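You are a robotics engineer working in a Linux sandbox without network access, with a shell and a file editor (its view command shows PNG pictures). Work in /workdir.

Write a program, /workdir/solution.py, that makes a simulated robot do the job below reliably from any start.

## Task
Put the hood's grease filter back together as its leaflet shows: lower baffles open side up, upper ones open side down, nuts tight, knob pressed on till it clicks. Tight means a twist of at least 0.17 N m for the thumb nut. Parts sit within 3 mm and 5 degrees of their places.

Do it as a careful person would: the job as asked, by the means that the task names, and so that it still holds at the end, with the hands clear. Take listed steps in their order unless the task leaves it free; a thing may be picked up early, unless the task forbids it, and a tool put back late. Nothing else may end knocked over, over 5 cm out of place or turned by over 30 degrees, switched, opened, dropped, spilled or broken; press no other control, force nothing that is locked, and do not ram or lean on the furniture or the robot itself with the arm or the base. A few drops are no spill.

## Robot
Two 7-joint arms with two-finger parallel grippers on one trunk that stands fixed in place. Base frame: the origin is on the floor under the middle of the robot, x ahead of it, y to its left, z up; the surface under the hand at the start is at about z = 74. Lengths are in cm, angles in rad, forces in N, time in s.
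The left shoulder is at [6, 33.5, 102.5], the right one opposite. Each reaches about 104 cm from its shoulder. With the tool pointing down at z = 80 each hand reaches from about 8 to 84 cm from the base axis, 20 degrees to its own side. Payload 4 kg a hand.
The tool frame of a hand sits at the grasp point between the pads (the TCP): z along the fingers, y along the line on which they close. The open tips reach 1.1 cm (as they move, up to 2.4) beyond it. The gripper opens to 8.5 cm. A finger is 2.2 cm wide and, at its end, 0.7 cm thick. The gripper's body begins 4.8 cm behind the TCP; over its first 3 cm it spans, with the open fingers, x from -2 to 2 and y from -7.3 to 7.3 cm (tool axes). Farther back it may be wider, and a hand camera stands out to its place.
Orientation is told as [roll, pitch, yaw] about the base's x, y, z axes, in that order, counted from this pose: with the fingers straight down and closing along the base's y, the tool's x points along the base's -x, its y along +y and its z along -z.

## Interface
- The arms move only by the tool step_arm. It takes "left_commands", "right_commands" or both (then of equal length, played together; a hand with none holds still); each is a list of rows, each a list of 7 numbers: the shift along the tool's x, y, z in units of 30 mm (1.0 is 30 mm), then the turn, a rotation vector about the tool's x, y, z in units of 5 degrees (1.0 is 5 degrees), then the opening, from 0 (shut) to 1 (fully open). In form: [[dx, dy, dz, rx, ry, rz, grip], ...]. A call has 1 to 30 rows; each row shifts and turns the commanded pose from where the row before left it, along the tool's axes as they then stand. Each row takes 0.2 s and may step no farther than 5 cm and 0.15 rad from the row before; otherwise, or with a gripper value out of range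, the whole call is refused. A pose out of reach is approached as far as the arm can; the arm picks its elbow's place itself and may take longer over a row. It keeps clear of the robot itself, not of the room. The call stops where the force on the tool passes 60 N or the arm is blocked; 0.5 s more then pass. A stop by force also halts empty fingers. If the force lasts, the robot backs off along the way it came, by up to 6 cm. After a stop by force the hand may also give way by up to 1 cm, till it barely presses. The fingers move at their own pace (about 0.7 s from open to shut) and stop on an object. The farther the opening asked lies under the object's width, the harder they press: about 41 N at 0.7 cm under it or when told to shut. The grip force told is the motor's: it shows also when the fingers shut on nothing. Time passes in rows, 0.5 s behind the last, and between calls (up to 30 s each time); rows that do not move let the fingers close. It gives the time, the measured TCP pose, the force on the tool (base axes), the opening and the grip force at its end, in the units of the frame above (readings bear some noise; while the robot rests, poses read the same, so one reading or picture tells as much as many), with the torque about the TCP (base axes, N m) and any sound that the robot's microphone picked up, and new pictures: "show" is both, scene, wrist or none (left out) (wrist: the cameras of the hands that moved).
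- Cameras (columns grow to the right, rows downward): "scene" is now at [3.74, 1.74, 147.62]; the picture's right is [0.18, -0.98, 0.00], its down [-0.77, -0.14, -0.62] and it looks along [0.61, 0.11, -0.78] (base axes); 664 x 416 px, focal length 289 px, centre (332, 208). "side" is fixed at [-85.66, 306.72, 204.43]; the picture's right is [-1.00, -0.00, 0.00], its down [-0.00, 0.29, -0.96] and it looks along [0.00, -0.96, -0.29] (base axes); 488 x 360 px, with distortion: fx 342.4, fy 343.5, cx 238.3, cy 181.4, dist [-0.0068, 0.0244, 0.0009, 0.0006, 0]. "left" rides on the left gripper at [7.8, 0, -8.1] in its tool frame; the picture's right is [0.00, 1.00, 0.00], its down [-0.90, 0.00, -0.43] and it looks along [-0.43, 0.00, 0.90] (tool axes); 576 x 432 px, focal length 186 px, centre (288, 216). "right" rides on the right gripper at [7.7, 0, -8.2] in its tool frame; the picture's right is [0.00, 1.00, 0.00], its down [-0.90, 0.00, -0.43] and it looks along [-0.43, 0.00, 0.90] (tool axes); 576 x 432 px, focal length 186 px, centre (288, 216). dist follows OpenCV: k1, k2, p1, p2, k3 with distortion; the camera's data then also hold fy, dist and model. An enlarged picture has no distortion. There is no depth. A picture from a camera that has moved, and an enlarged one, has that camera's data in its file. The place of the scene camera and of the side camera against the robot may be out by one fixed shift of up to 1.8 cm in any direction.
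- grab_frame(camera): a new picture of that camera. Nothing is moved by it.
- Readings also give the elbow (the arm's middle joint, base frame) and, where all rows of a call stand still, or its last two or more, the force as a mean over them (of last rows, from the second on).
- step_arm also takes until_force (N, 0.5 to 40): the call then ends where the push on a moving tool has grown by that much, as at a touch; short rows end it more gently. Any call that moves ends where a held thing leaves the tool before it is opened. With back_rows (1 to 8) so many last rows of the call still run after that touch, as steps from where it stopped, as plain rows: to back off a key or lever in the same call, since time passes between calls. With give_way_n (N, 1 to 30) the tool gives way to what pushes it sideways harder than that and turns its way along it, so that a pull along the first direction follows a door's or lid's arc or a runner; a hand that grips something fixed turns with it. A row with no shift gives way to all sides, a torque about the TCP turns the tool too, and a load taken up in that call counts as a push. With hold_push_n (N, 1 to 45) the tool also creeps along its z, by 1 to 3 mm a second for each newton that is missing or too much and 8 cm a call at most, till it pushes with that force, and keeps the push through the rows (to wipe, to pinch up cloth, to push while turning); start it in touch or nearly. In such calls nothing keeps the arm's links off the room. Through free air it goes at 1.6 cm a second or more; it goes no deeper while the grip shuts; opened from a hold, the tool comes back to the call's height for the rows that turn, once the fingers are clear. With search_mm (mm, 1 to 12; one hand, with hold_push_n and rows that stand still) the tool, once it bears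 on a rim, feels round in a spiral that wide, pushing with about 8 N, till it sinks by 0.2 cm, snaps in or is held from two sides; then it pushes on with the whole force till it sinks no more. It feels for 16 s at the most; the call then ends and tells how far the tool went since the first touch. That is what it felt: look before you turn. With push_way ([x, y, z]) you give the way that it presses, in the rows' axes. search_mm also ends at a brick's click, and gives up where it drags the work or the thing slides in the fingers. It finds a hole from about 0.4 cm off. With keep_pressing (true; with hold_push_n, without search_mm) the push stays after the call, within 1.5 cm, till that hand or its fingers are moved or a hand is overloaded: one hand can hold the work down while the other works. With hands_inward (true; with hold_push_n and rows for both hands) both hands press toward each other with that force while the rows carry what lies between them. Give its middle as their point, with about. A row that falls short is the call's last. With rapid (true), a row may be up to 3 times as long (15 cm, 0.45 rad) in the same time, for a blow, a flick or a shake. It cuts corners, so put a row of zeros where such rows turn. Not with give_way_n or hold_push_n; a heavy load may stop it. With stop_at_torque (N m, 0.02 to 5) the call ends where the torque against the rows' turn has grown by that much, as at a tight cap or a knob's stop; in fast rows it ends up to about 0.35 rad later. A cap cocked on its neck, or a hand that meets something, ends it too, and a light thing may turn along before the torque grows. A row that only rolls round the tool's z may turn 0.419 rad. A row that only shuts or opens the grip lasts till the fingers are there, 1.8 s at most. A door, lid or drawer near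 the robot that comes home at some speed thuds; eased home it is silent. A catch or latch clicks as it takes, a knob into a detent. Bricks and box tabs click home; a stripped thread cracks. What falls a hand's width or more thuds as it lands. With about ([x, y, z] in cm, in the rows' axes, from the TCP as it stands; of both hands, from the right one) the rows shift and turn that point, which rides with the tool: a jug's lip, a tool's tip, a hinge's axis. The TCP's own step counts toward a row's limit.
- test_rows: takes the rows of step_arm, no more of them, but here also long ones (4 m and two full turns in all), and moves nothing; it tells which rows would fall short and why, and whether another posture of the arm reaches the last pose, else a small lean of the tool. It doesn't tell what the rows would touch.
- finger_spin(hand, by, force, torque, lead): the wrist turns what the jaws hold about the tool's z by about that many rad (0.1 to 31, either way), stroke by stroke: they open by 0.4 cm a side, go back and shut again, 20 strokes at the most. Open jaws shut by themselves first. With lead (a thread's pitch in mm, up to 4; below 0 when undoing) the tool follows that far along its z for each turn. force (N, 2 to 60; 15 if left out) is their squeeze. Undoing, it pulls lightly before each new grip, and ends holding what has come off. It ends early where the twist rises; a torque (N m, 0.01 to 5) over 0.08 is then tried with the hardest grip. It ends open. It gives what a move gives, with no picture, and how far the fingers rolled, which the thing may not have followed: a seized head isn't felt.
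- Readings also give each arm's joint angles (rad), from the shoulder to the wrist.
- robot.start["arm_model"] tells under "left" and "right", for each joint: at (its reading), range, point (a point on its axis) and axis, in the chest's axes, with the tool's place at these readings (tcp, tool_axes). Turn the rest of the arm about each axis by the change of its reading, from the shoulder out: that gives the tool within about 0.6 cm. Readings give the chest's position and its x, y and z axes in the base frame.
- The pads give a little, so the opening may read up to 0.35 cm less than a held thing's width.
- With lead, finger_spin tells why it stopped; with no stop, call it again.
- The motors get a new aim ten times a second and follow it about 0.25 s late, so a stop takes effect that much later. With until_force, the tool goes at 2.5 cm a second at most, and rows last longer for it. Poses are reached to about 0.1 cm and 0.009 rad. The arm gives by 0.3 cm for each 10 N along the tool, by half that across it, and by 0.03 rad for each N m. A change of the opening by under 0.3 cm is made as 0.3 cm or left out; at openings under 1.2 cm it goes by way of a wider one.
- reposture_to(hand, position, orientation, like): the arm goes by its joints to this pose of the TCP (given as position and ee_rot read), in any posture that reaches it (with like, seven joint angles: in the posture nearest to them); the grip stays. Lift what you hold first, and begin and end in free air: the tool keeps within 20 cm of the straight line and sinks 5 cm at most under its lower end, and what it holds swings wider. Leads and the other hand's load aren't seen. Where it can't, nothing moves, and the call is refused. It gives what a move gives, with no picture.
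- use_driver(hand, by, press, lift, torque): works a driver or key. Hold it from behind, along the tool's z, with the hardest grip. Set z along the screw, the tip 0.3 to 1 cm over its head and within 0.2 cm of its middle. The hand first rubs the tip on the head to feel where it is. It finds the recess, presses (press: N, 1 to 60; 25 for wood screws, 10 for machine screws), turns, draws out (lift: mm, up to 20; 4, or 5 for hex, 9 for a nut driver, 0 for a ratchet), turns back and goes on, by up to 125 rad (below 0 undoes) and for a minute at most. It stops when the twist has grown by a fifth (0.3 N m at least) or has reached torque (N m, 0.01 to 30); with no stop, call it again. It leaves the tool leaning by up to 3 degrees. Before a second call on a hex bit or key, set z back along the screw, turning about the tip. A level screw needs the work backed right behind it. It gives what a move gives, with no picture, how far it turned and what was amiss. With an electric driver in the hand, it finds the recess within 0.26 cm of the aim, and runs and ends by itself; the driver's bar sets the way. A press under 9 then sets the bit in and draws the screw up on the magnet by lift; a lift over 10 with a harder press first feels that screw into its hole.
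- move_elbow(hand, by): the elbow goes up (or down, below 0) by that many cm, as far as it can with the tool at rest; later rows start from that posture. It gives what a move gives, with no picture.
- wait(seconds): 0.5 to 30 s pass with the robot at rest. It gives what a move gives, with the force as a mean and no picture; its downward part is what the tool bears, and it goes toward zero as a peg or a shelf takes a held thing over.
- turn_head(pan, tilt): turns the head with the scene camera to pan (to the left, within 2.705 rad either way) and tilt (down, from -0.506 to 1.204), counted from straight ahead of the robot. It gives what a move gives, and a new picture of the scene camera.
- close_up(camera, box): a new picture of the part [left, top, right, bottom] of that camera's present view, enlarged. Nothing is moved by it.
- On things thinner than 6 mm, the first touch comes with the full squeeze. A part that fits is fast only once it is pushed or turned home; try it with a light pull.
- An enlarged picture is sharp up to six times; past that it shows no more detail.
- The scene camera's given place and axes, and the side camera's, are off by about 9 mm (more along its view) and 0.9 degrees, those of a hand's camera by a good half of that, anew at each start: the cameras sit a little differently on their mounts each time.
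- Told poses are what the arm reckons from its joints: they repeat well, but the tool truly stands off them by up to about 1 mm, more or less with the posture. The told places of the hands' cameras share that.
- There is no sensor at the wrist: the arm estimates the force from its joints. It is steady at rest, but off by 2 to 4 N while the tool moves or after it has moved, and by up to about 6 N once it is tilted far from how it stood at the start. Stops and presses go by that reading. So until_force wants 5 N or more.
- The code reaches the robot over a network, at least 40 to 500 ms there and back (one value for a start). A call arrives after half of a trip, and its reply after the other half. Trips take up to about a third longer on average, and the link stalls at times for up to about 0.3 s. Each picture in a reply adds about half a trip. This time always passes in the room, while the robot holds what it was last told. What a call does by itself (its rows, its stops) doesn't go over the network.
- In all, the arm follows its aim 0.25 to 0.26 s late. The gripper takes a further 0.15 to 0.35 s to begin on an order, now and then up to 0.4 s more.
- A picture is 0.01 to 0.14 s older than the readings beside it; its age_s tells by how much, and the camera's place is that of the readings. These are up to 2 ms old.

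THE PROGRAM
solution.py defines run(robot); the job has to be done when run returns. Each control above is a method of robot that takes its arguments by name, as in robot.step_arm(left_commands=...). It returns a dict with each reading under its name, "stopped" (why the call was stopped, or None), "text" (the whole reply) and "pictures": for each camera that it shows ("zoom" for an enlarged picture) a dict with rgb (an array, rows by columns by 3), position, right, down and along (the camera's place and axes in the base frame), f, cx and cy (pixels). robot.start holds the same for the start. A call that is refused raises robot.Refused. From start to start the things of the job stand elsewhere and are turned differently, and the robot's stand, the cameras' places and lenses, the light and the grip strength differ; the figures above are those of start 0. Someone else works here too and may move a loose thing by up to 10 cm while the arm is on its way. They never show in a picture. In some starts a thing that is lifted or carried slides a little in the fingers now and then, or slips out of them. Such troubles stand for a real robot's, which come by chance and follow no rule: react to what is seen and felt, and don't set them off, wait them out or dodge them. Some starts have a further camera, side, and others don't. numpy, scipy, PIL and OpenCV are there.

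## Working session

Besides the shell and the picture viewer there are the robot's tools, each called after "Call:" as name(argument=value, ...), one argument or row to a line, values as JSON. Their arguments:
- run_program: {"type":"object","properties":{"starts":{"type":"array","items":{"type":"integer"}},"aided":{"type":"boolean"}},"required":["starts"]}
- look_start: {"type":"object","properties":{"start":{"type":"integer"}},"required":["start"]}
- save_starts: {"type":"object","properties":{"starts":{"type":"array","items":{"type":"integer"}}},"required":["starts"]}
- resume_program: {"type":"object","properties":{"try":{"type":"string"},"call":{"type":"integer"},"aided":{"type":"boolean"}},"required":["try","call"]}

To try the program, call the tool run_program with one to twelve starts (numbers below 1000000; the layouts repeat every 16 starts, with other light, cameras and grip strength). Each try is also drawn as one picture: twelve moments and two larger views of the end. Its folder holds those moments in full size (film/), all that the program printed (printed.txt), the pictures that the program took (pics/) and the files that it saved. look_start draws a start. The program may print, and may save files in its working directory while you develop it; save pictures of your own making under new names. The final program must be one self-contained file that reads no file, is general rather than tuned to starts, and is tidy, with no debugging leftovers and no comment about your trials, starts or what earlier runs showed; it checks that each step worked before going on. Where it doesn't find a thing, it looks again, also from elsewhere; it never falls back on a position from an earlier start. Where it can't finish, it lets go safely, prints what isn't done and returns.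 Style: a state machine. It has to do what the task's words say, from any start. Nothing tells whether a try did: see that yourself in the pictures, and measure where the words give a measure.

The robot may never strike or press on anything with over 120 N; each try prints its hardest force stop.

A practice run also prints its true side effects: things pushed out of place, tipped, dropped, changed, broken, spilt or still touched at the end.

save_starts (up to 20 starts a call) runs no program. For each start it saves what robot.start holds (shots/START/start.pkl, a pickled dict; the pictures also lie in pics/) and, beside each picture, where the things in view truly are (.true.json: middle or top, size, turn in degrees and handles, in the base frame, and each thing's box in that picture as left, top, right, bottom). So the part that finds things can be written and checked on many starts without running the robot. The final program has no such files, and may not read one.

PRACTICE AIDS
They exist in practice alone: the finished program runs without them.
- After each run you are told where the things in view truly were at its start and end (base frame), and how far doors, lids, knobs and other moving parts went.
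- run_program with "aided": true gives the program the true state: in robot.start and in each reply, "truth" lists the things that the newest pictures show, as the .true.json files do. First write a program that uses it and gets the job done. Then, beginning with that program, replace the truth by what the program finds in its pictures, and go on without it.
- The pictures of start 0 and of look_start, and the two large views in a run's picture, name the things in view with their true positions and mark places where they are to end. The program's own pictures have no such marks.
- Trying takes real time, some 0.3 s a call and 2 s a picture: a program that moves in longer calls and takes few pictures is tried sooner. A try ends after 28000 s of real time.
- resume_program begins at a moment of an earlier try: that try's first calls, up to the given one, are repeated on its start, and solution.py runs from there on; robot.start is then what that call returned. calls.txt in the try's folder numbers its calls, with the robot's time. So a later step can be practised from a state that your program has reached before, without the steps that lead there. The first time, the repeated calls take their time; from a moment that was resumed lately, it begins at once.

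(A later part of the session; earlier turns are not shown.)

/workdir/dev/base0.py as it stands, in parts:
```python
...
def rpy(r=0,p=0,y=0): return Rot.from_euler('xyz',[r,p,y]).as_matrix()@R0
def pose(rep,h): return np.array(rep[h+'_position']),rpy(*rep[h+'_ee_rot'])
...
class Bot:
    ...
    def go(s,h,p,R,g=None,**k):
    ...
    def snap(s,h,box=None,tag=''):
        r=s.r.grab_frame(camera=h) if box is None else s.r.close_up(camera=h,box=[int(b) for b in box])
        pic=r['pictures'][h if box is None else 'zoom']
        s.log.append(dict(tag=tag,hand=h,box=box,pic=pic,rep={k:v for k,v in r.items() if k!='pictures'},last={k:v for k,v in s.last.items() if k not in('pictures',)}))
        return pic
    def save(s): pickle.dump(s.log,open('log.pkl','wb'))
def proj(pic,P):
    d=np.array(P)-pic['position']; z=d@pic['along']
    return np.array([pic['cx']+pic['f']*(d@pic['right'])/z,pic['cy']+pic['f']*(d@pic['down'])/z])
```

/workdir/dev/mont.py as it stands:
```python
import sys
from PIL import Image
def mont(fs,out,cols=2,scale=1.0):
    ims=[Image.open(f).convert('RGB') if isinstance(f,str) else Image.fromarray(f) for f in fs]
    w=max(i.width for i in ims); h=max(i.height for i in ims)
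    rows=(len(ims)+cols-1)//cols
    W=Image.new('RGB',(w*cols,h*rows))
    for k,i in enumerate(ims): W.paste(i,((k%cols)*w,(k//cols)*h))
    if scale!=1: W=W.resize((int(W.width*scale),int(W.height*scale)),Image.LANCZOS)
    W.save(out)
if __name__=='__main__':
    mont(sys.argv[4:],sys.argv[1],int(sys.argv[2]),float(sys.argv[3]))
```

View /workdir/pics/a.png

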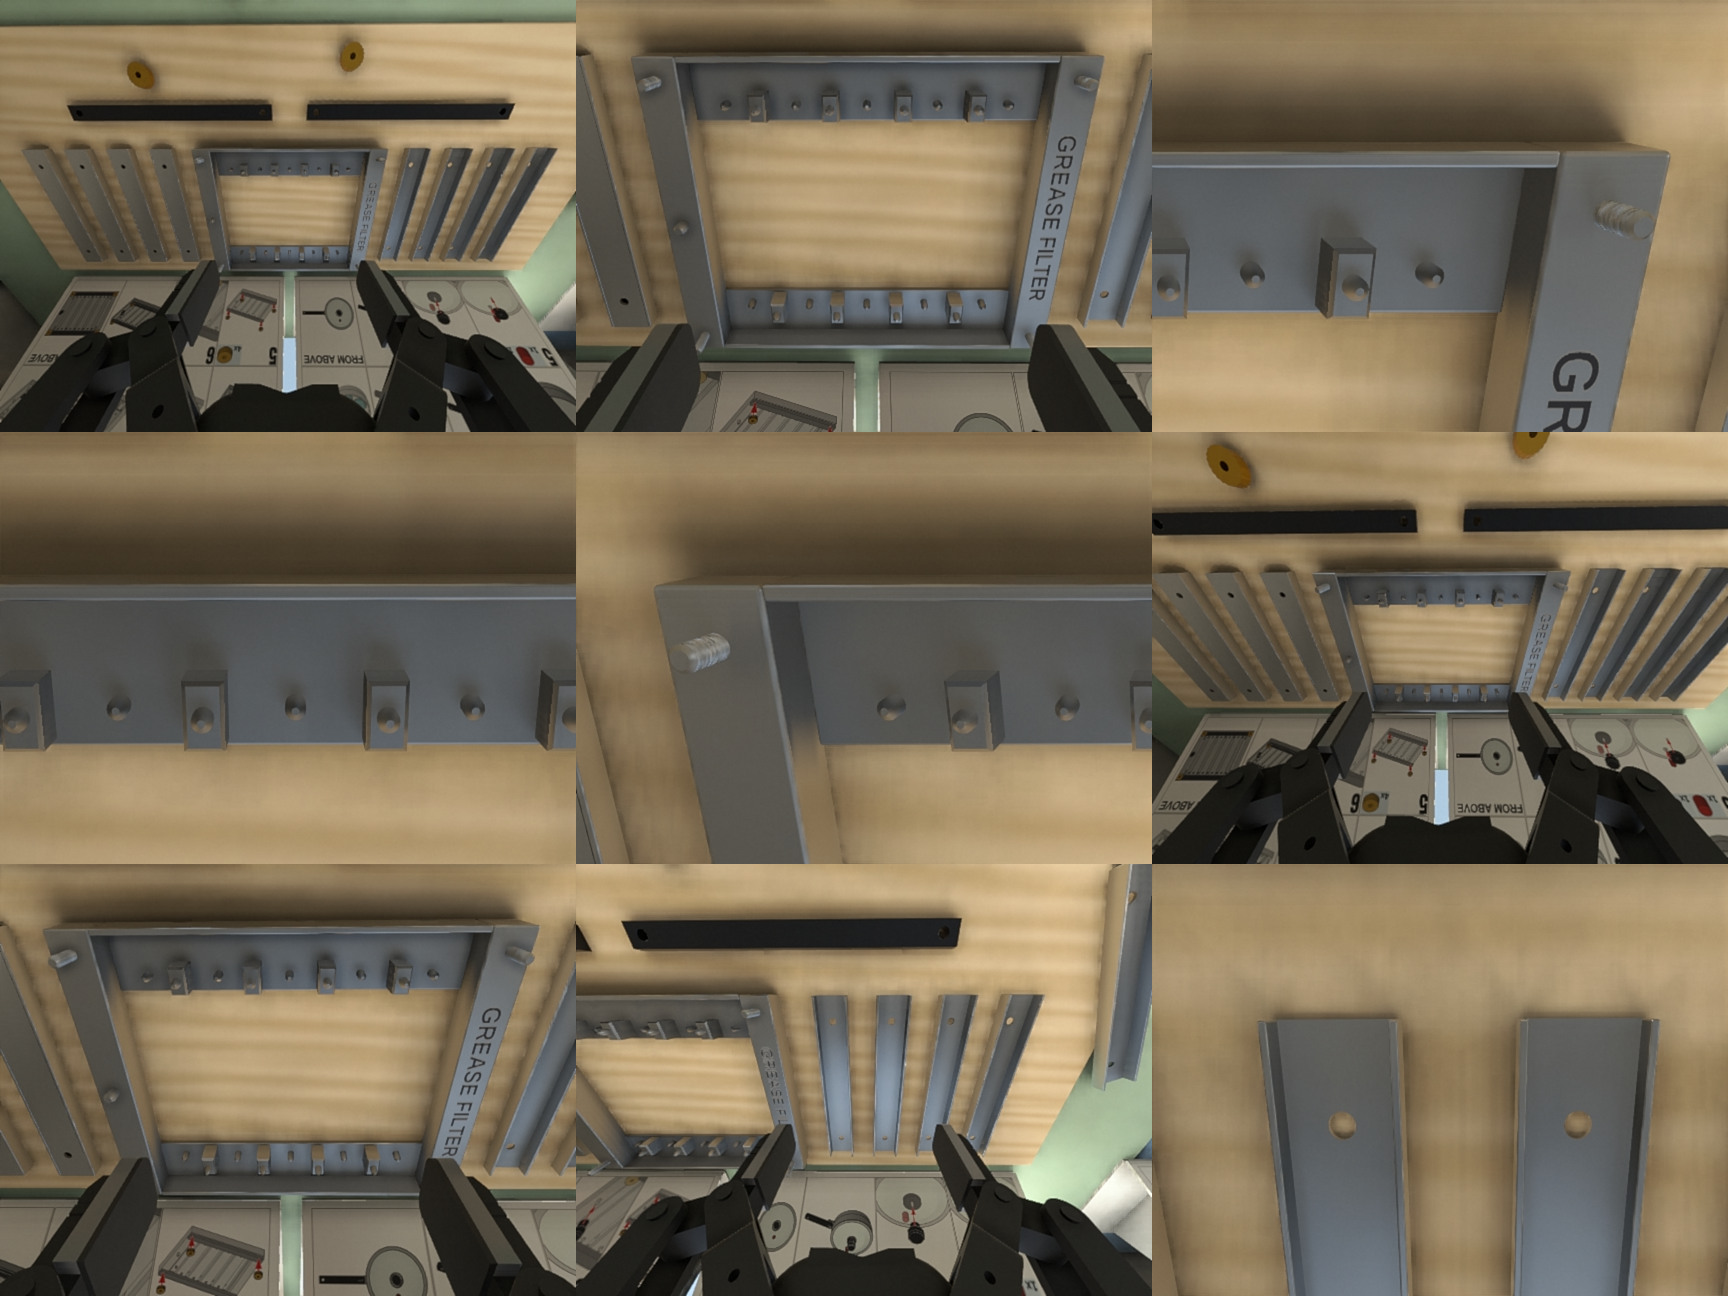

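View /workdir/pics/b.png

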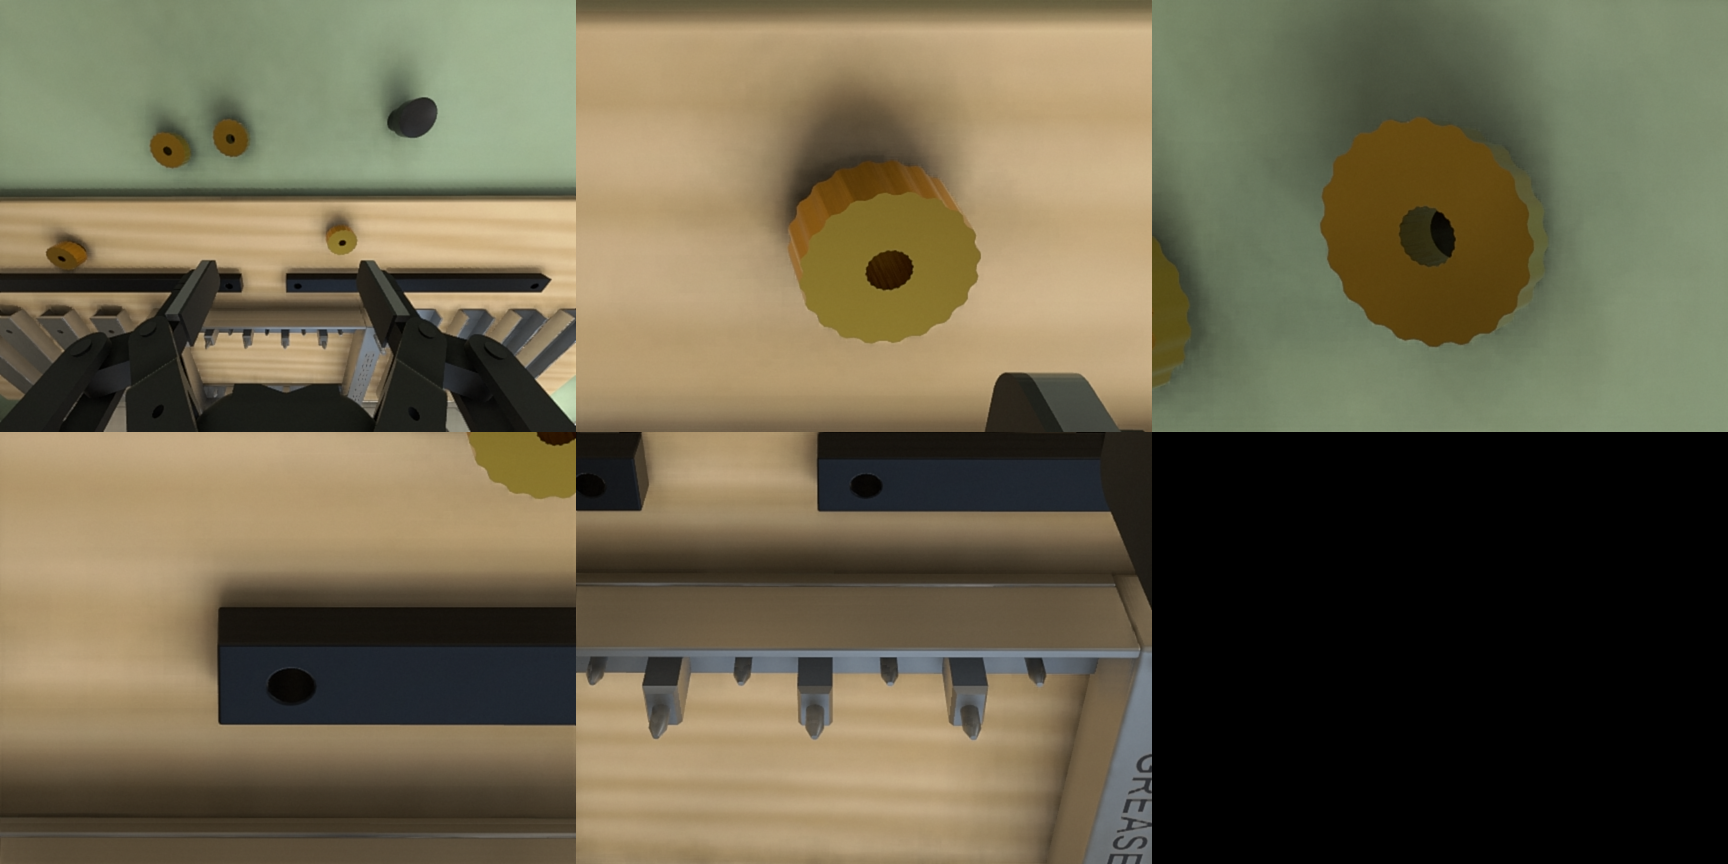

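```bash
cd /workdir && cat dev/base0.py > solution.py; cat >> solution.py <<'E'
def run(robot):
    b=Bot(robot)
    print(b.last['right_elbow'],b.last['right_joint angles'])
    b.last=robot.move_elbow(hand='right',by=5); print(b.last['text'])
    b.go('right',[45,-30,100],rpy()); print(b.last['right_elbow'],b.last['right_joint angles'])
    b.go('right',[45,-30,90],rpy()); print(b.last['right_elbow'],b.last['right_joint angles'])
    b.go('right',[60,-33,90],rpy()); print(b.last['right_elbow'],b.last['right_joint angles'])
    b.go('right',[45,-30,100],rpy()); print(b.last['right_elbow'],b.last['right_joint angles'])
    def view(p,R,w=300,P=[70.5,1.5,77],full=False):
        b.go('left',p,R); print(b.last['left_elbow'],b.last['left_joint angles'])
        pic=b.snap('left')
        u,v=proj(pic,P); u=np.clip(u,w/2,576-w/2); v=np.clip(v,w*3/8,432-w*3/8)
        b.snap('left',[u-w/2,v-w*3/8,u+w/2,v+w*3/8],'z')
    view([68,3,92],rpy(0,0,0))
    view([68,3,92],rpy(0,0,-0.8))
    view([68,3,92],rpy(0,0,-1.57))
    view([68,3,92],rpy(0,0,-2.4))
    view([68,3,92],rpy(0,0,-3.14))
    view([70,3,90],rpy(0,0.35,-3.14))
    view([68,3,92],rpy(0,0,-1.57))
    view([68,3,90],rpy(0,-0.35,-1.57))
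    view([66,3,90],rpy(0,0,0))
    view([66,3,90],rpy(-0.3,-0.2,0))
    # frame test
    b.go('left',[68,13.2,84],rpy(),g=0.5)
    b.go('left',[68,13.2,77.6],rpy(),step=1,until_force=8)
    b.snap('left')
    b.last=robot.step_arm(left_commands=[[0,0,0,0,0,0,0.15]]); b.g['left']=0.15; print(b.last['text'])
    b.snap('left')
    p,R=pose(b.last,'left')
    b.go('left',p+[-2,0,0],R,step=0.5,until_force=15)
    print(b.last['text'])
    b.snap('left')
    b.last=robot.step_arm(left_commands=[[0,0,0,0,0,0,0.5]]); b.g['left']=0.5
    b.go('left',[66,13.2,88],rpy())
    b.snap('left')
    b.save()
E
```

```text
(no output)
```

Call:
run_program(
  starts=[3],
)

```text
start 3: the program ran to its end; ended at 37 s after 45 calls; force stops 0; side effects: none; picture: runs/004_start3/film.png
truly, at the start (base frame, cm): filter frame middle [70.5, 1.5, 77.2], turned -90.0 degrees; baffle middle [70.0, 19.0, 75.8], turned -90.0 degrees; baffle middle [70.0, 24.6, 75.8], turned -90.0 degrees; baffle middle [70.0, 30.2, 75.8], turned -90.0 degrees; baffle middle [70.0, 35.8, 75.8], turned -90.0 degrees; baffle middle [60.6, 44.7, 75.8], turned 114.0 degrees; baffle middle [70.0, -16.0, 75.8], turned 90.0 degrees; baffle middle [70.0, -21.8, 75.8], turned 90.0 degrees; baffle middle [70.0, -27.6, 75.8], turned 90.0 degrees; baffle middle [70.0, -33.4, 75.8], turned 90.0 degrees; clamp bar middle [56.2, 16.5, 75.6], turned -90.0 degrees; clamp bar middle [56.2, -13.5, 75.6], turned -90.0 degrees; thumb nut middle [50.8, 8.5, 75.9], turned -90.0 degrees; thumb nut middle [43.6, -4.8, 74.7], turned -29.0 degrees; thumb nut middle [42.8, -0.1, 74.7], turned 74.0 degrees; thumb nut middle [52.4, -15.9, 75.9], turned 78.0 degrees
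truly, at the end (base frame, cm): filter frame middle [68.7, 1.8, 77.2], turned -89.0 degrees; baffle middle [70.0, 19.0, 75.8], turned -90.0 degrees; baffle middle [70.0, 24.6, 75.8], turned -90.0 degrees; baffle middle [70.0, 30.2, 75.8], turned -90.0 degrees; baffle middle [70.0, 35.8, 75.8], turned -90.0 degrees; baffle middle [60.6, 44.7, 75.8], turned 114.0 degrees; baffle middle [70.0, -16.0, 75.8], turned 90.0 degrees; baffle middle [70.0, -21.8, 75.8], turned 90.0 degrees; baffle middle [70.0, -27.6, 75.8], turned 90.0 degrees; baffle middle [70.0, -33.4, 75.8], turned 90.0 degrees; clamp bar middle [56.2, 16.5, 75.6], turned -90.0 degrees; clamp bar middle [56.2, -13.5, 75.6], turned -90.0 degrees; thumb nut middle [50.8, 8.5, 75.9], turned -90.0 degrees; thumb nut middle [43.6, -4.8, 74.7], turned -29.0 degrees; thumb nut middle [42.8, -0.1, 74.7], turned 74.0 degrees; thumb nut middle [52.4, -15.9, 75.9], turned 78.0 degrees
003 -0.002] F [-0.1, -0.1, -0.4] w 8.53 0.0 t 24.0 None
[46.39, 25.6, 111.69] [0.211, 1.365, -1.758, 0.637, 1.604, 1.85, 2.281]
left go [66  3 90] err [-0.01 -0.07  0.05] [-0.0069 -0.001  -0.0014] F [-0.4, 0.1, 0.0] w 8.53 0.2 t 25.9 None
[47.39, 38.8, 107.79] [-0.106, 1.457, -1.894, 1.208, 1.616, 1.55, 2.059]
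left go [68.  13.2 84. ] err [-0.11 -0.03  0.01] [-0.003  0.005  0.004] F [0.2, -1.4, 0.1] w 4.24 0.1 t 27.7 None
left go [68.  13.2 77.6] err [ 0.03  0.1  -0.05] [ 0.002 -0.003 -0.004] F [-0.1, -0.2, -0.2] w 4.24 0.1 t 30.9 None
clock: 32.5
left_position: [68.04, 13.21, 77.63]
left_ee_rot: [-0.002, -0.005, -0.004]
left_contact_force: [-0.4, -1.7, 1.6]
left_mean force: [-0.23, -0.8, 0.67]
left_wrist_torque: [-0.17, -0.14, 0.12]
left_gripper_width: 2.39
left_grip_force: 23.0
left_joint angles: [-0.068, 1.548, -1.705, 0.941, 1.634, 1.689, 2.274]
left_elbow: [47.89, 37.1, 104.09]
right_position: [44.94, -29.92, 99.94]
right_ee_rot: [-0.005, -0.002, 0.0]
right_contact_force: [-0.8, -1.8, -0.3]
right_mean force: [-0.8, -1.77, -0.25]
right_wrist_torque: [0.4, -0.2, 0.09]
right_gripper_width: 8.53
right_grip_force: 0.1
right_joint angles: [-0.653, 0.419, -1.031, 1.71, 0.386, 1.232, 2.67]
right_elbow: [18.69, -43.8, 141.1]
left joints allow a turn about the tool's z of: [0.698, -5.236]
chest position: [-0.0, -0.01, 102.48]
chest axes: [[1.0, 0.0, 0.0], [0.0, 1.0, 0.0], [0.0, 0.0, 1.0]]
head pan, tilt: [0.216, 0.934]
left go [66.04 13.21 77.63] err [ 0.1   0.15 -0.04] [0.005 0.    0.011] F [2.9, -0.4, 2.3] w 2.39 23.3 t 34.3 None
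clock: 34.3
left_position: [66.14, 13.36, 77.59]
left_ee_rot: [0.003, -0.005, 0.007]
left_contact_force: [2.9, -0.4, 2.3]
left_wrist_torque: [-0.08, -0.01, 0.4]
left_gripper_width: 2.39
left_grip_force: 23.3
left_joint angles: [-0.099, 1.557, -1.717, 1.045, 1.639, 1.703, 2.192]
left_elbow: [47.7, 38.4, 103.69]
right_position: [44.95, -29.92, 99.93]
right_ee_rot: [-0.005, -0.002, 0.0]
right_contact_force: [-0.7, -1.8, -0.4]
right_wrist_torque: [0.41, -0.19, 0.09]
right_gripper_width: 8.53
right_grip_force: 0.1
right_joint angles: [-0.653, 0.419, -1.031, 1.71, 0.386, 1.232, 2.67]
right_elbow: [18.69, -43.8, 141.1]
left joints allow a turn about the tool's z of: [0.698, -5.236]
chest position: [-0.0, -0.02, 102.48]
chest axes: [[1.0, 0.0, -0.0001], [0.0, 1.0, 0.0001], [0.0001, -0.0001, 1.0]]
head pan, tilt: [0.216, 0.934]
left go [66.  13.2 88. ] err [ 0.   -0.02  0.02] [ 0.002 -0.    -0.003] F [-0.8, -0.1, -0.2] w 4.28 0.1 t 36.9 None
```

```bash
cd /workdir && grep -v -E "^(left_|right_|chest|head|clock)" runs/004_start3/printed.txt | cut -c1-220 | head -50; grep -E "right_(elbow|joint)" runs/004_start3/printed.txt | head -2; fs=($(ls runs/004_start3/pics/*.png | grep -v 000_)); python3 dev/mont.py pics/a.png 4 0.8 ${fs[1]} ${fs[3]} ${fs[5]} ${fs[7]} ${fs[9]} ${fs[10]} ${fs[15]} ${fs[19]} ${fs[@]:20:4}
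```

```text
[24.71, -50.01, 136.21] [-0.696, 0.658, -1.443, 1.571, 0.653, 1.492, 2.37]
right go [ 45 -30 100] err [-0.06  0.03  0.09] [0.002 0.    0.001] F [1.3, 1.1, -0.4] w 8.53 0.1 t 2.7 None
[18.7, -44.1, 140.99] [-0.67, 0.426, -1.051, 1.705, 0.387, 1.237, 2.67]
right go [ 45 -30  90] err [ 0.06 -0.02 -0.13] [0.002 0.002 0.001] F [0.2, 1.5, -1.6] w 8.53 0.0 t 3.9 None
[24.1, -45.51, 138.39] [-0.569, 0.562, -0.93, 1.888, 0.543, 0.97, 2.532]
right go [ 60 -33  90] err [-0.02 -0.12  0.02] [-0.003  0.004  0.   ] F [0.6, 0.9, -1.1] w 8.53 0.0 t 5.3 None
[33.58, -46.4, 131.31] [-0.428, 0.827, -0.833, 1.358, 0.62, 1.229, 2.693]
right go [ 45 -30 100] err [-0.1   0.1  -0.04] [-0.007 -0.007 -0.002] F [0.9, -0.1, -0.5] w 8.53 0.1 t 7.0 None
[18.48, -43.71, 141.19] [-0.656, 0.414, -1.033, 1.716, 0.386, 1.227, 2.669]
left go [68  3 92] err [ 0.05 -0.02  0.07] [-0.     0.002  0.002] F [0.2, -0.5, -1.0] w 8.53 0.1 t 9.8 None
[41.88, 20.21, 120.29] [0.358, 1.143, -0.55, 0.403, 0.497, 1.649, 2.576]
left go [68  3 92] err [-0.17  0.15  0.  ] [-0.0028 -0.0136  0.139 ] F [-0.4, 0.1, -1.1] w 8.53 0.0 t 13.4 None
[45.68, 23.61, 112.9] [0.265, 1.335, -1.78, 0.476, 1.656, 1.864, 3.051]
left go [68  3 92] err [-0.26  0.06 -0.1 ] [-0.0062 -0.011   0.891 ] F [0.2, 0.4, -1.0] w 8.53 0.0 t 15.4 None
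[45.71, 23.7, 112.89] [0.264, 1.337, -1.778, 0.483, 1.651, 1.864, 3.061]
left go [68  3 92] err [-0.38  0.07 -0.12] [-0.0111 -0.0082  1.712 ] F [0.3, 0.0, -1.0] w 8.53 0.0 t 16.7 None
[45.7, 23.81, 112.8] [0.26, 1.337, -1.778, 0.492, 1.649, 1.864, 3.065]
left go [68  3 92] err [-0.43  0.16 -0.21] [-0.0229  0.0055  2.4439] F [0.5, 0.2, -0.5] w 8.53 0.1 t 17.9 None
[45.8, 24.5, 113.21] [0.241, 1.326, -1.723, 0.522, 1.583, 1.84, 3.06]
left go [70  3 90] err [-2.44  0.17  1.79] [-0.4569  0.1554  2.3982] F [0.0, 0.3, -0.8] w 8.53 0.1 t 19.1 None
[46.02, 24.7, 112.7] [0.237, 1.34, -1.78, 0.545, 1.641, 1.854, 3.054]
left go [68  3 92] err [-0.55  0.19 -0.22] [-0.0176 -0.0184  0.8651] F [0.3, 0.7, -0.8] w 8.53 0.1 t 20.4 None
[45.99, 24.9, 112.71] [0.232, 1.34, -1.78, 0.553, 1.637, 1.854, 3.047]
left go [68  3 90] err [-0.53  0.36  1.75] [0.3023 0.1316 0.8374] F [0.6, -0.1, -1.8] w 8.53 0.0 t 21.6 None
[46.2, 25.5, 112.59] [0.218, 1.344, -1.785, 0.576, 1.63, 1.848, 3.06]
left go [66  3 90] err [ 0.02 -0.01 -0.06] [ 0.007 -0.003 -0.002] F [-0.1, -0.1, -0.4] w 8.53 0.0 t 24.0 None
[46.39, 25.6, 111.69] [0.211, 1.365, -1.758, 0.637, 1.604, 1.85, 2.281]
left go [66  3 90] err [-0.01 -0.07  0.05] [-0.0069 -0.001  -0.0014] F [-0.4, 0.1, 0.0] w 8.53 0.2 t 25.9 None
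[47.39, 38.8, 107.79] [-0.106, 1.457, -1.894, 1.208, 1.616, 1.55, 2.059]
left go [68.  13.2 84. ] err [-0.11 -0.03  0.01] [-0.003  0.005  0.004] F [0.2, -1.4, 0.1] w 4.24 0.1 t 27.7 None
left go [68.  13.2 77.6] err [ 0.03  0.1  -0.05] [ 0.002 -0.003 -0.004] F [-0.1, -0.2, -0.2] w 4.24 0.1 t 30.9 None
left joints allow a turn about the tool's z of: [0.698, -5.236]
left go [66.04 13.21 77.63] err [ 0.1   0.15 -0.04] [0.005 0.    0.011] F [2.9, -0.4, 2.3] w 2.39 23.3 t 34.3 None
left joints allow a turn about the tool's z of: [0.698, -5.236]
left go [66.  13.2 88. ] err [ 0.   -0.02  0.02] [ 0.002 -0.    -0.003] F [-0.8, -0.1, -0.2] w 4.28 0.1 t 36.9 None
right_joint angles: [-0.576, 0.443, -1.04, 1.573, 0.387, 1.351, 2.634]
right_elbow: [20.28, -43.29, 140.69]
```

View /workdir/pics/a.png

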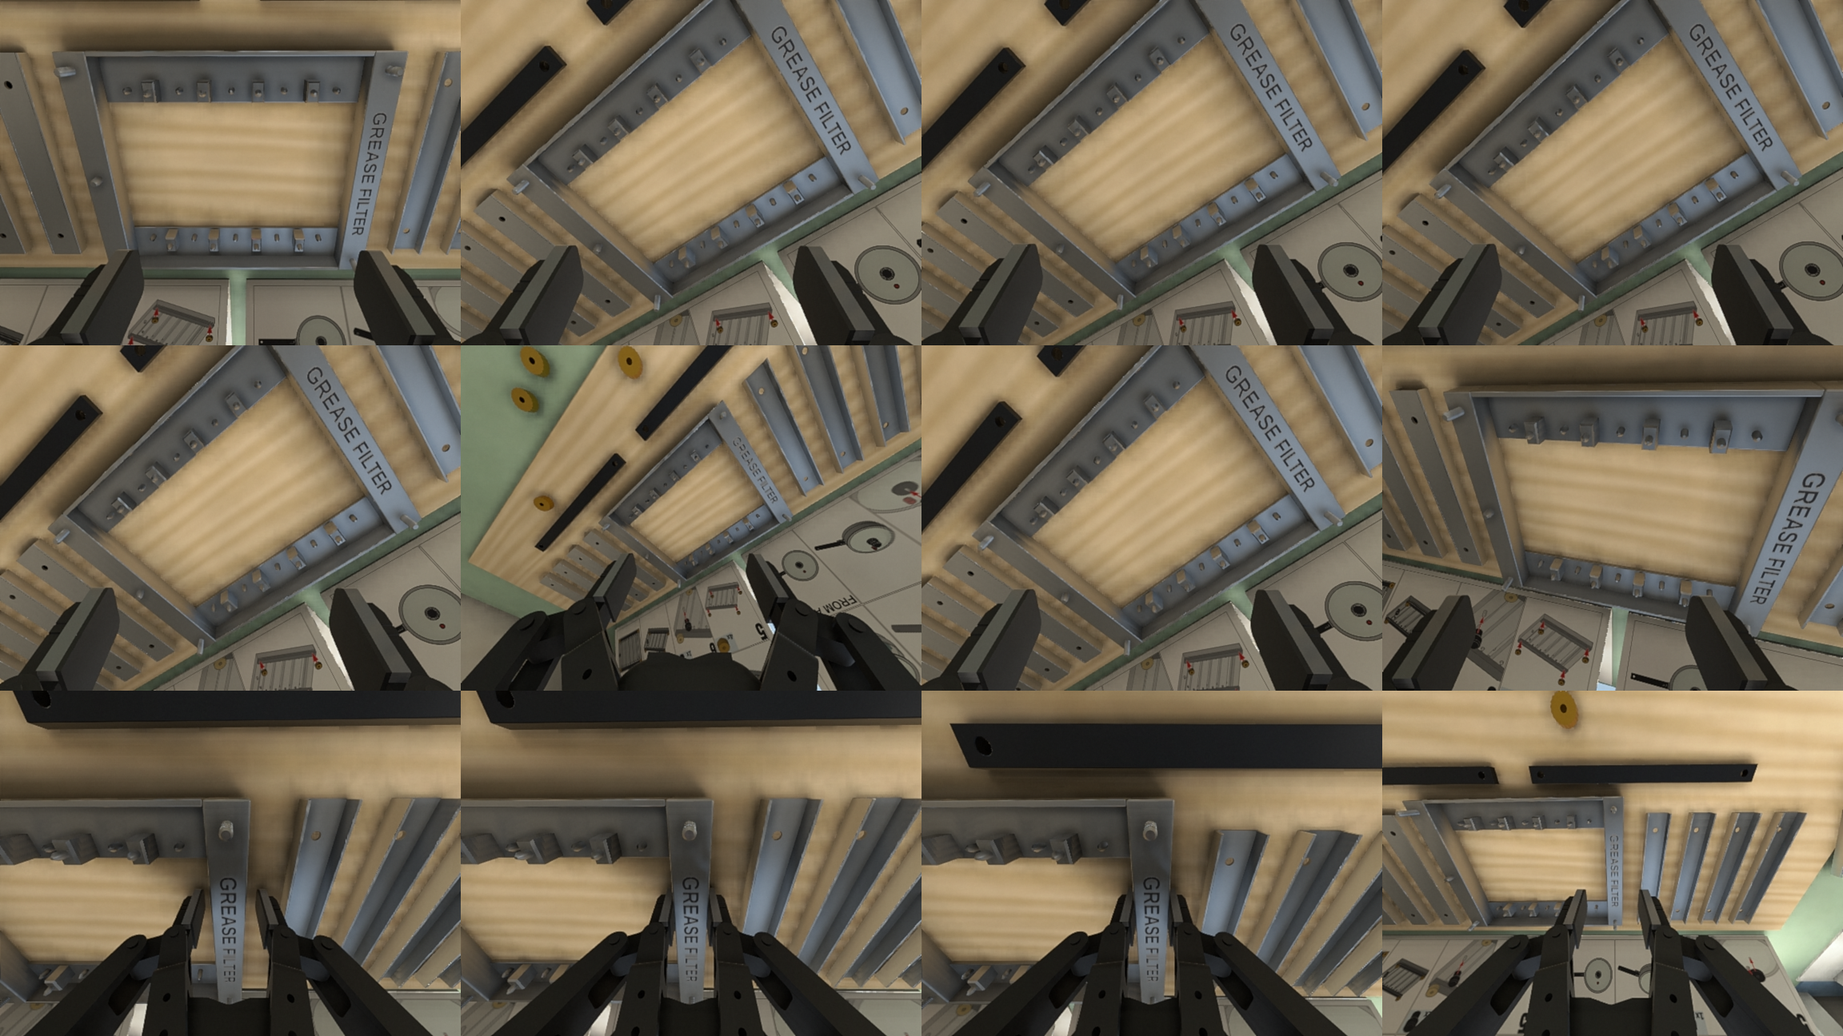

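```bash
cd /workdir && cat dev/base0.py > solution.py; cat >> solution.py <<'E'
def run(robot):
    b=Bot(robot)
    for h in ('right','left'):
        b.last=robot.move_elbow(hand=h,by=15); print(b.last['text'].split('\n')[0:3],b.last[h+'_elbow'],b.last[h+'_joint angles'],b.last['stopped'])
    def st(h): print('   ',b.last[h+'_elbow'],b.last[h+'_joint angles'])
    b.go('right',[45,-28,100],rpy(0,0,-1.5)); st('right')
    b.go('right',[45,-28,100],rpy(0,0,-3.14)); st('right')
    b.last=robot.move_elbow(hand='right',by=15); st('right')
    b.go('left',[55,18,100],rpy(0,0,1.5)); st('left')
    b.last=robot.move_elbow(hand='left',by=15); st('left')
    b.go('left',[60,8,90],rpy(0,0,3.14)); st('left')
    def raw(rows,tag):
        p0,R=pose(b.last,'left')
        b.last=robot.step_arm(left_commands=rows)
        p1,R1=pose(b.last,'left')
        print(tag,np.round(R.T@(p1-p0),3),np.round(Rot.from_matrix(R.T@R1).as_rotvec(),4),b.last['left_contact_force'])
    for i in range(2): raw([[0,0,0,0,0,0,1]],'zero')
    for ax in range(6):
        for sg in (1,1,1,1,-1,-1,-1,-1):
            row=[0.]*6+[1]; row[ax]=sg*(0.03/3 if ax<3 else 0.003/np.radians(5))
            raw([row],f'ax{ax} {sg}')
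    def view(p,R,w=300,P=[70.5,1.5,77],full=False):
        b.go('left',p,R); st('left')
        pic=b.snap('left')
        u,v=proj(pic,P); u=np.clip(u,w/2,576-w/2); v=np.clip(v,w*3/8,432-w*3/8)
        b.snap('left',[u-w/2,v-w*3/8,u+w/2,v+w*3/8],'z')
    def ori(yaw,tilt=0): return Rot.from_rotvec([0,-tilt,0]).as_matrix()@rpy(0,0,yaw)
    view([66,5,92],ori(3.14))
    view([66,5,92],ori(4.2))
    view([66,5,92],ori(5.2))
    view([66,5,92],ori(4.2,0.3))
    view([70,1.5,92],ori(3.14,0.4))
    view([66,5,92],ori(2.1))
    view([66,5,92],ori(1.1))
    view([64,5,88],ori(0.1,0.1))
    b.go('left',[66,10,90],ori(2))
    view([70,8,81],ori(3.14,0.3),144,[77.8,8,76])
    b.snap('left',[216,300,360,408])
    view([70,12,81],ori(3.14,0.3),144,[79.7,13,78])
    b.go('left',[70,12,86],ori(3.14,0.3))
    view([70,21,81],ori(3.14,0.3),144,[77.5,21.8,76])
    b.save()
E
```

```text
(no output)
```

Call:
run_program(
  starts=[3],
)

```text
start 3: the program ran to its end; ended at 95 s after 94 calls; force stops 0; side effects: none; picture: runs/005_start3/film.png
truly, at the start (base frame, cm): filter frame middle [70.5, 1.5, 77.2], turned -90.0 degrees; baffle middle [70.0, 19.0, 75.8], turned -90.0 degrees; baffle middle [70.0, 24.6, 75.8], turned -90.0 degrees; baffle middle [70.0, 30.2, 75.8], turned -90.0 degrees; baffle middle [70.0, 35.8, 75.8], turned -90.0 degrees; baffle middle [60.6, 44.7, 75.8], turned 114.0 degrees; baffle middle [70.0, -16.0, 75.8], turned 90.0 degrees; baffle middle [70.0, -21.8, 75.8], turned 90.0 degrees; baffle middle [70.0, -27.6, 75.8], turned 90.0 degrees; baffle middle [70.0, -33.4, 75.8], turned 90.0 degrees; clamp bar middle [56.2, 16.5, 75.6], turned -90.0 degrees; clamp bar middle [56.2, -13.5, 75.6], turned -90.0 degrees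; thumb nut middle [50.8, 8.5, 75.9], turned -90.0 degrees; thumb nut middle [43.6, -4.8, 74.7], turned -29.0 degrees; thumb nut middle [42.8, -0.1, 74.7], turned 74.0 degrees; thumb nut middle [52.4, -15.9, 75.9], turned 78.0 degrees
truly, at the end (base frame, cm): filter frame middle [70.5, 1.5, 77.2], turned -90.0 degrees; baffle middle [70.0, 19.0, 75.8], turned -90.0 degrees; baffle middle [70.0, 24.6, 75.8], turned -90.0 degrees; baffle middle [70.0, 30.2, 75.8], turned -90.0 degrees; baffle middle [70.0, 35.8, 75.8], turned -90.0 degrees; baffle middle [60.6, 44.7, 75.8], turned 114.0 degrees; baffle middle [70.0, -16.0, 75.8], turned 90.0 degrees; baffle middle [70.0, -21.8, 75.8], turned 90.0 degrees; baffle middle [70.0, -27.6, 75.8], turned 90.0 degrees; baffle middle [70.0, -33.4, 75.8], turned 90.0 degrees; clamp bar middle [56.2, 16.5, 75.6], turned -90.0 degrees; clamp bar middle [56.2, -13.5, 75.6], turned -90.0 degrees; thumb nut middle [50.8, 8.5, 75.9], turned -90.0 degrees; thumb nut middle [43.6, -4.8, 74.7], turned -29.0 degrees; thumb nut middle [42.8, -0.1, 74.7], turned 74.0 degrees; thumb nut middle [52.4, -15.9, 75.9], turned 78.0 degrees
   -0.    0.01] [-0.    -0.001 -0.   ] [0.3, -0.5, -0.2]
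ax5 -1 [0. 0. 0.] [0. 0. 0.] [0.3, -0.5, -0.2]
ax5 -1 [-0.01  0.   -0.  ] [ 0.    -0.001 -0.008] [0.1, -0.2, -0.5]
ax5 -1 [-0.   -0.    0.01] [-0.    -0.     0.001] [0.1, -0.2, -0.4]
left go [66  5 92] err [0.03 0.07 0.06] [0.004 0.002 0.002] F [-0.5, -0.2, -0.8] w 8.53 0.0 t 62.5 None
    [35.7, 12.89, 124.47] [0.614, 1.011, 0.614, 0.696, -0.51, 1.536, -0.236]
left go [66  5 92] err [-0.06 -0.07 -0.16] [-0.0015 -0.0026  0.0012] F [-0.8, -0.7, -0.1] w 8.53 0.0 t 65.3 None
    [35.0, 11.12, 123.6] [0.667, 1.033, 0.791, 0.721, -0.656, 1.553, -1.239]
left go [66  5 92] err [0.02 0.01 0.15] [-0.0008 -0.0027  0.0012] F [-0.4, -0.7, -0.6] w 8.53 0.1 t 68.2 None
    [34.89, 9.91, 122.51] [0.696, 1.061, 0.941, 0.712, -0.784, 1.6, -2.199]
left go [66  5 92] err [-0.02  0.02 -0.04] [ 0.0012  0.0031 -0.0036] F [0.4, -0.3, -1.6] w 8.53 0.0 t 71.0 None
    [26.58, 8.21, 129.52] [0.901, 0.864, 0.855, 1.213, -0.604, 1.033, -1.15]
left go [70.   1.5 92. ] err [0.06 0.06 0.  ] [ 0.0021 -0.001   0.003 ] F [0.1, -0.4, -1.1] w 8.53 0.0 t 73.9 None
    [28.81, 9.5, 129.0] [0.82, 0.881, 0.627, 1.091, -0.361, 0.922, -0.309]
left go [66  5 92] err [ 0.    0.02 -0.09] [-0.0063  0.0009  0.002 ] F [-0.3, -1.0, 0.0] w 8.53 0.0 t 77.1 None
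    [36.59, 16.0, 125.81] [0.524, 0.979, 0.3, 0.707, -0.257, 1.48, 0.71]
left go [66  5 92] err [ 0.04 -0.07  0.04] [ 0.0013 -0.0018 -0.007 ] F [0.8, -0.4, -0.4] w 8.53 0.0 t 80.0 None
    [37.21, 17.4, 125.9] [0.48, 0.977, 0.143, 0.689, -0.117, 1.478, 1.66]
left go [64  5 88] err [0.01 0.07 0.02] [ 0.0001 -0.0005  0.0005] F [0.4, 0.2, -0.3] w 8.53 0.1 t 83.0 None
    [35.3, 19.8, 129.58] [0.44, 0.871, -0.066, 1.054, 0.106, 1.131, 2.522]
left go [66 10 90] err [0.   0.   0.01] [0.    0.    0.004] F [-0.3, -2.0, 0.7] w 8.53 0.1 t 87.2 None
left go [70  8 81] err [-0.06  0.02 -0.04] [-0.0024  0.002  -0.0007] F [0.1, -0.4, -1.3] w 8.53 0.1 t 90.0 None
    [33.2, 10.5, 125.4] [0.71, 0.988, 0.6, 1.227, -0.538, 0.792, -0.079]
left go [70 12 81] err [-0.03 -0.06  0.02] [ 0.0014 -0.002   0.0005] F [-0.5, 0.1, -1.2] w 8.53 0.1 t 91.5 None
    [33.69, 12.2, 126.5] [0.663, 0.956, 0.597, 1.299, -0.56, 0.75, 0.014]
left go [70 12 86] err [-0.08  0.07  0.  ] [0.0043 0.001  0.0014] F [0.2, 0.1, -1.7] w 8.53 0.0 t 93.0 None
left go [70 21 81] err [ 0.07 -0.09  0.03] [-0.0072 -0.002   0.001 ] F [-0.7, -0.5, -3.0] w 8.53 0.0 t 94.2 None
    [35.3, 17.68, 128.49] [0.501, 0.895, 0.538, 1.41, -0.59, 0.679, 0.215]
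```

```bash
cd /workdir && cat runs/005_start3/printed.txt | cut -c1-200; fs=($(ls runs/005_start3/pics/*.png | grep -v 000_)); python3 dev/mont.py pics/a.png 4 0.8 ${fs[0]} ${fs[1]} ${fs[3]} ${fs[8]} ${fs[9]} ${fs[11]} ${fs[@]:16:6}
```

```text
['clock: 2.6', 'left_position: [51.28, 17.95, 102.86]', 'left_ee_rot: [0.0, 0.0, 0.002]'] [17.88, -36.89, 142.59] [-0.265, 0.311, -0.527, 1.583, 0.159, 1.292, 2.857] None
['clock: 4.8', 'left_position: [51.27, 17.94, 102.87]', 'left_ee_rot: [0.0, 0.0, 0.002]'] [22.59, 28.61, 140.93] [0.29, 0.421, -0.044, 1.379, 0.019, 1.342, 2.806] None
right go [ 45 -28 100] err [-0.03  0.03 -0.02] [-0.0043  0.0037 -0.005 ] F [3.5, -0.8, -0.6] w 8.53 0.0 t 8.0 None
    [16.8, -34.41, 143.09] [-0.075, 0.265, -0.258, 1.714, 0.077, 1.175, 1.433]
right go [ 45 -28 100] err [ 0.02  0.03 -0.01] [ 0.007 -0.004  0.007] F [0.4, -1.0, -2.0] w 8.53 0.1 t 11.4 None
    [16.31, -32.31, 143.31] [0.122, 0.246, 0.003, 1.726, -0.009, 1.164, -0.106]
    [16.31, -32.31, 143.31] [0.12, 0.246, 0.002, 1.726, -0.009, 1.164, -0.105]
left go [ 55  18 100] err [ 0.    0.01 -0.03] [ 0.0034  0.0048 -0.002 ] F [0.4, 0.6, -1.1] w 8.53 0.0 t 15.6 None
    [25.29, 24.02, 138.79] [0.461, 0.527, 0.279, 1.312, -0.141, 1.328, 1.461]
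    [25.29, 24.11, 138.8] [0.461, 0.525, 0.278, 1.312, -0.14, 1.326, 1.463]
left go [60  8 90] err [0.05 0.02 0.06] [ 0.002 -0.005  0.   ] F [0.3, -0.3, 0.2] w 8.53 0.0 t 19.9 None
    [30.09, 12.2, 130.08] [0.733, 0.846, 0.646, 1.154, -0.487, 1.283, -0.12]
zero [0.09 0.02 0.  ] [-0.007  0.    -0.001] [-0.1, 0.0, 0.0]
zero [ 0.    0.   -0.02] [ 0.     0.002 -0.001] [-0.1, -0.1, 0.0]
ax0 1 [-0.   -0.    0.01] [0. 0. 0.] [-0.1, 0.0, 0.1]
ax0 1 [0. 0. 0.] [0. 0. 0.] [-0.1, -0.1, 0.1]
ax0 1 [0. 0. 0.] [0. 0. 0.] [-0.2, -0.1, 0.1]
ax0 1 [ 0.09 -0.03 -0.01] [ 0.    -0.002 -0.   ] [-0.2, -0.5, -0.1]
ax0 -1 [-0.01 -0.   -0.  ] [-0.     0.002  0.001] [-0.3, -0.5, -0.1]
ax0 -1 [-0.11   0.04  -0.001] [0. 0. 0.] [0.3, -0.1, -0.3]
ax0 -1 [ 0.01 -0.02 -0.  ] [0. 0. 0.] [0.3, -0.1, -0.3]
ax0 -1 [-0.   -0.    0.01] [ 0.    -0.001 -0.001] [0.2, -0.2, -0.3]
ax1 1 [ 0.    0.01 -0.01] [-0.     0.001  0.   ] [0.3, -0.2, -0.2]
ax1 1 [0. 0. 0.] [0. 0. 0.] [0.3, -0.1, -0.3]
ax1 1 [0.02  0.1   0.011] [0. 0. 0.] [0.2, -0.2, -0.4]
ax1 1 [ 0.   -0.01 -0.  ] [ 0.    -0.002 -0.   ] [0.3, -0.2, -0.4]
ax1 -1 [ 0.    0.   -0.01] [-0.     0.002  0.001] [0.2, -0.2, -0.4]
ax1 -1 [-0.   -0.    0.01] [0. 0. 0.] [0.3, -0.2, -0.4]
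ax1 -1 [-0.02  -0.09  -0.001] [ 0.    -0.002 -0.001] [0.0, -0.2, -0.2]
ax1 -1 [ 0.    0.02 -0.01] [-0.     0.002  0.   ] [0.0, -0.2, -0.2]
ax2 1 [-0.   -0.    0.01] [-0.    -0.002  0.001] [0.0, -0.2, -0.2]
ax2 1 [0. 0. 0.] [ 0.     0.003 -0.001] [0.1, -0.2, -0.2]
ax2 1 [-0.011 -0.021  0.1  ] [-0.    -0.003  0.001] [0.1, -0.4, 0.2]
ax2 1 [ 0.01  0.   -0.01] [ 0.     0.002 -0.001] [0.1, -0.4, 0.2]
ax2 -1 [0. 0. 0.] [0. 0. 0.] [0.1, -0.4, 0.2]
ax2 -1 [0. 0. 0.] [-0.    -0.002  0.001] [0.1, -0.4, 0.2]
ax2 -1 [-0.009  0.031 -0.1  ] [ 0.     0.002 -0.001] [0.3, -0.3, -0.5]
ax2 -1 [-0.01 -0.    0.01] [0. 0. 0.] [0.2, -0.3, -0.5]
ax3 1 [0. 0. 0.] [0. 0. 0.] [0.3, -0.3, -0.5]
ax3 1 [0.02 0.01 0.  ] [ 0.009 -0.002 -0.   ] [0.4, -0.9, -0.4]
ax3 1 [-0.01 -0.   -0.  ] [ 0.    -0.001  0.   ] [0.4, -0.9, -0.4]
ax3 1 [0. 0. 0.] [-0.     0.001 -0.   ] [0.5, -1.0, -0.5]
ax3 -1 [0. 0. 0.] [ 0.    -0.001  0.   ] [0.5, -0.9, -0.5]
ax3 -1 [ 0.   -0.01  0.  ] [0. 0. 0.] [0.5, -0.9, -0.5]
ax3 -1 [-0.    0.01 -0.  ] [0. 0. 0.] [0.5, -0.9, -0.5]
ax3 -1 [-0.02 -0.02  0.  ] [-0.009  0.002  0.001] [0.6, -0.7, -0.6]
ax4 1 [ 0.01  0.01 -0.01] [-0.     0.001  0.   ] [0.6, -0.6, -0.7]
ax4 1 [ 0.01  0.   -0.02] [ 0.001  0.009 -0.001] [0.1, -0.8, -0.8]
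ax4 1 [-0.02 -0.    0.03] [ 0.    -0.002 -0.   ] [0.2, -0.8, -0.8]
ax4 1 [0. 0. 0.] [0. 0. 0.] [0.1, -0.8, -0.8]
ax4 -1 [0. 0. 0.] [0. 0. 0.] [0.1, -0.9, -0.8]
ax4 -1 [0. 0. 0.] [0. 0. 0.] [0.1, -0.8, -0.8]
ax4 -1 [-0.   -0.03  0.02] [-0.001 -0.009 -0.   ] [0.2, -0.5, -1.0]
ax4 -1 [ 0.01  0.02 -0.02] [-0.     0.002  0.   ] [0.2, -0.6, -0.6]
ax5 1 [0. 0. 0.] [0. 0. 0.] [0.3, -0.6, -0.7]
ax5 1 [-0.    0.01  0.  ] [0. 0. 0.] [0.2, -0.6, -0.6]
ax5 1 [-0.   -0.02  0.01] [-0.0001 -0.002   0.009 ] [0.3, -0.5, -0.2]
ax5 1 [ 0.    0.02 -0.02] [-0.     0.002  0.   ] [0.3, -0.5, -0.1]
ax5 -1 [-0.   -0.    0.01] [-0.    -0.001 -0.   ] [0.3, -0.5, -0.2]
ax5 -1 [0. 0. 0.] [0. 0. 0.] [0.3, -0.5, -0.2]
ax5 -1 [-0.01  0.   -0.  ] [ 0.    -0.001 -0.008] [0.1, -0.2, -0.5]
ax5 -1 [-0.   -0.    0.01] [-0.    -0.     0.001] [0.1, -0.2, -0.4]
left go [66  5 92] err [0.03 0.07 0.06] [0.004 0.002 0.002] F [-0.5, -0.2, -0.8] w 8.53 0.0 t 62.5 None
    [35.7, 12.89, 124.47] [0.614, 1.011, 0.614, 0.696, -0.51, 1.536, -0.236]
left go [66  5 92] err [-0.06 -0.07 -0.16] [-0.0015 -0.0026  0.0012] F [-0.8, -0.7, -0.1] w 8.53 0.0 t 65.3 None
    [35.0, 11.12, 123.6] [0.667, 1.033, 0.791, 0.721, -0.656, 1.553, -1.239]
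left go [66  5 92] err [0.02 0.01 0.15] [-0.0008 -0.0027  0.0012] F [-0.4, -0.7, -0.6] w 8.53 0.1 t 68.2 None
    [34.89, 9.91, 122.51] [0.696, 1.061, 0.941, 0.712, -0.784, 1.6, -2.199]
left go [66  5 92] err [-0.02  0.02 -0.04] [ 0.0012  0.0031 -0.0036] F [0.4, -0.3, -1.6] w 8.53 0.0 t 71.0 None
    [26.58, 8.21, 129.52] [0.901, 0.864, 0.855, 1.213, -0.604, 1.033, -1.15]
left go [70.   1.5 92. ] err [0.06 0.06 0.  ] [ 0.0021 -0.001   0.003 ] F [0.1, -0.4, -1.1] w 8.53 0.0 t 73.9 None
    [28.81, 9.5, 129.0] [0.82, 0.881, 0.627, 1.091, -0.361, 0.922, -0.309]
left go [66  5 92] err [ 0.    0.02 -0.09] [-0.0063  0.0009  0.002 ] F [-0.3, -1.0, 0.0] w 8.53 0.0 t 77.1 None
    [36.59, 16.0, 125.81] [0.524, 0.979, 0.3, 0.707, -0.257, 1.48, 0.71]
left go [66  5 92] err [ 0.04 -0.07  0.04] [ 0.0013 -0.0018 -0.007 ] F [0.8, -0.4, -0.4] w 8.53 0.0 t 80.0 None
    [37.21, 17.4, 125.9] [0.48, 0.977, 0.143, 0.689, -0.117, 1.478, 1.66]
left go [64  5 88] err [0.01 0.07 0.02] [ 0.0001 -0.0005  0.0005] F [0.4, 0.2, -0.3] w 8.53 0.1 t 83.0 None
    [35.3, 19.8, 129.58] [0.44, 0.871, -0.066, 1.054, 0.106, 1.131, 2.522]
left go [66 10 90] err [0.   0.   0.01] [0.    0.    0.004] F [-0.3, -2.0, 0.7] w 8.53 0.1 t 87.2 None
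left go [70  8 81] err [-0.06  0.02 -0.04] [-0.0024  0.002  -0.0007] F [0.1, -0.4, -1.3] w 8.53 0.1 t 90.0 None
    [33.2, 10.5, 125.4] [0.71, 0.988, 0.6, 1.227, -0.538, 0.792, -0.079]
left go [70 12 81] err [-0.03 -0.06  0.02] [ 0.0014 -0.002   0.0005] F [-0.5, 0.1, -1.2] w 8.53 0.1 t 91.5 None
    [33.69, 12.2, 126.5] [0.663, 0.956, 0.597, 1.299, -0.56, 0.75, 0.014]
left go [70 12 86] err [-0.08  0.07  0.  ] [0.0043 0.001  0.0014] F [0.2, 0.1, -1.7] w 8.53 0.0 t 93.0 None
left go [70 21 81] err [ 0.07 -0.09  0.03] [-0.0072 -0.002   0.001 ] F [-0.7, -0.5, -3.0] w 8.53 0.0 t 94.2 None
    [35.3, 17.68, 128.49] [0.501, 0.895, 0.538, 1.41, -0.59, 0.679, 0.215]
```

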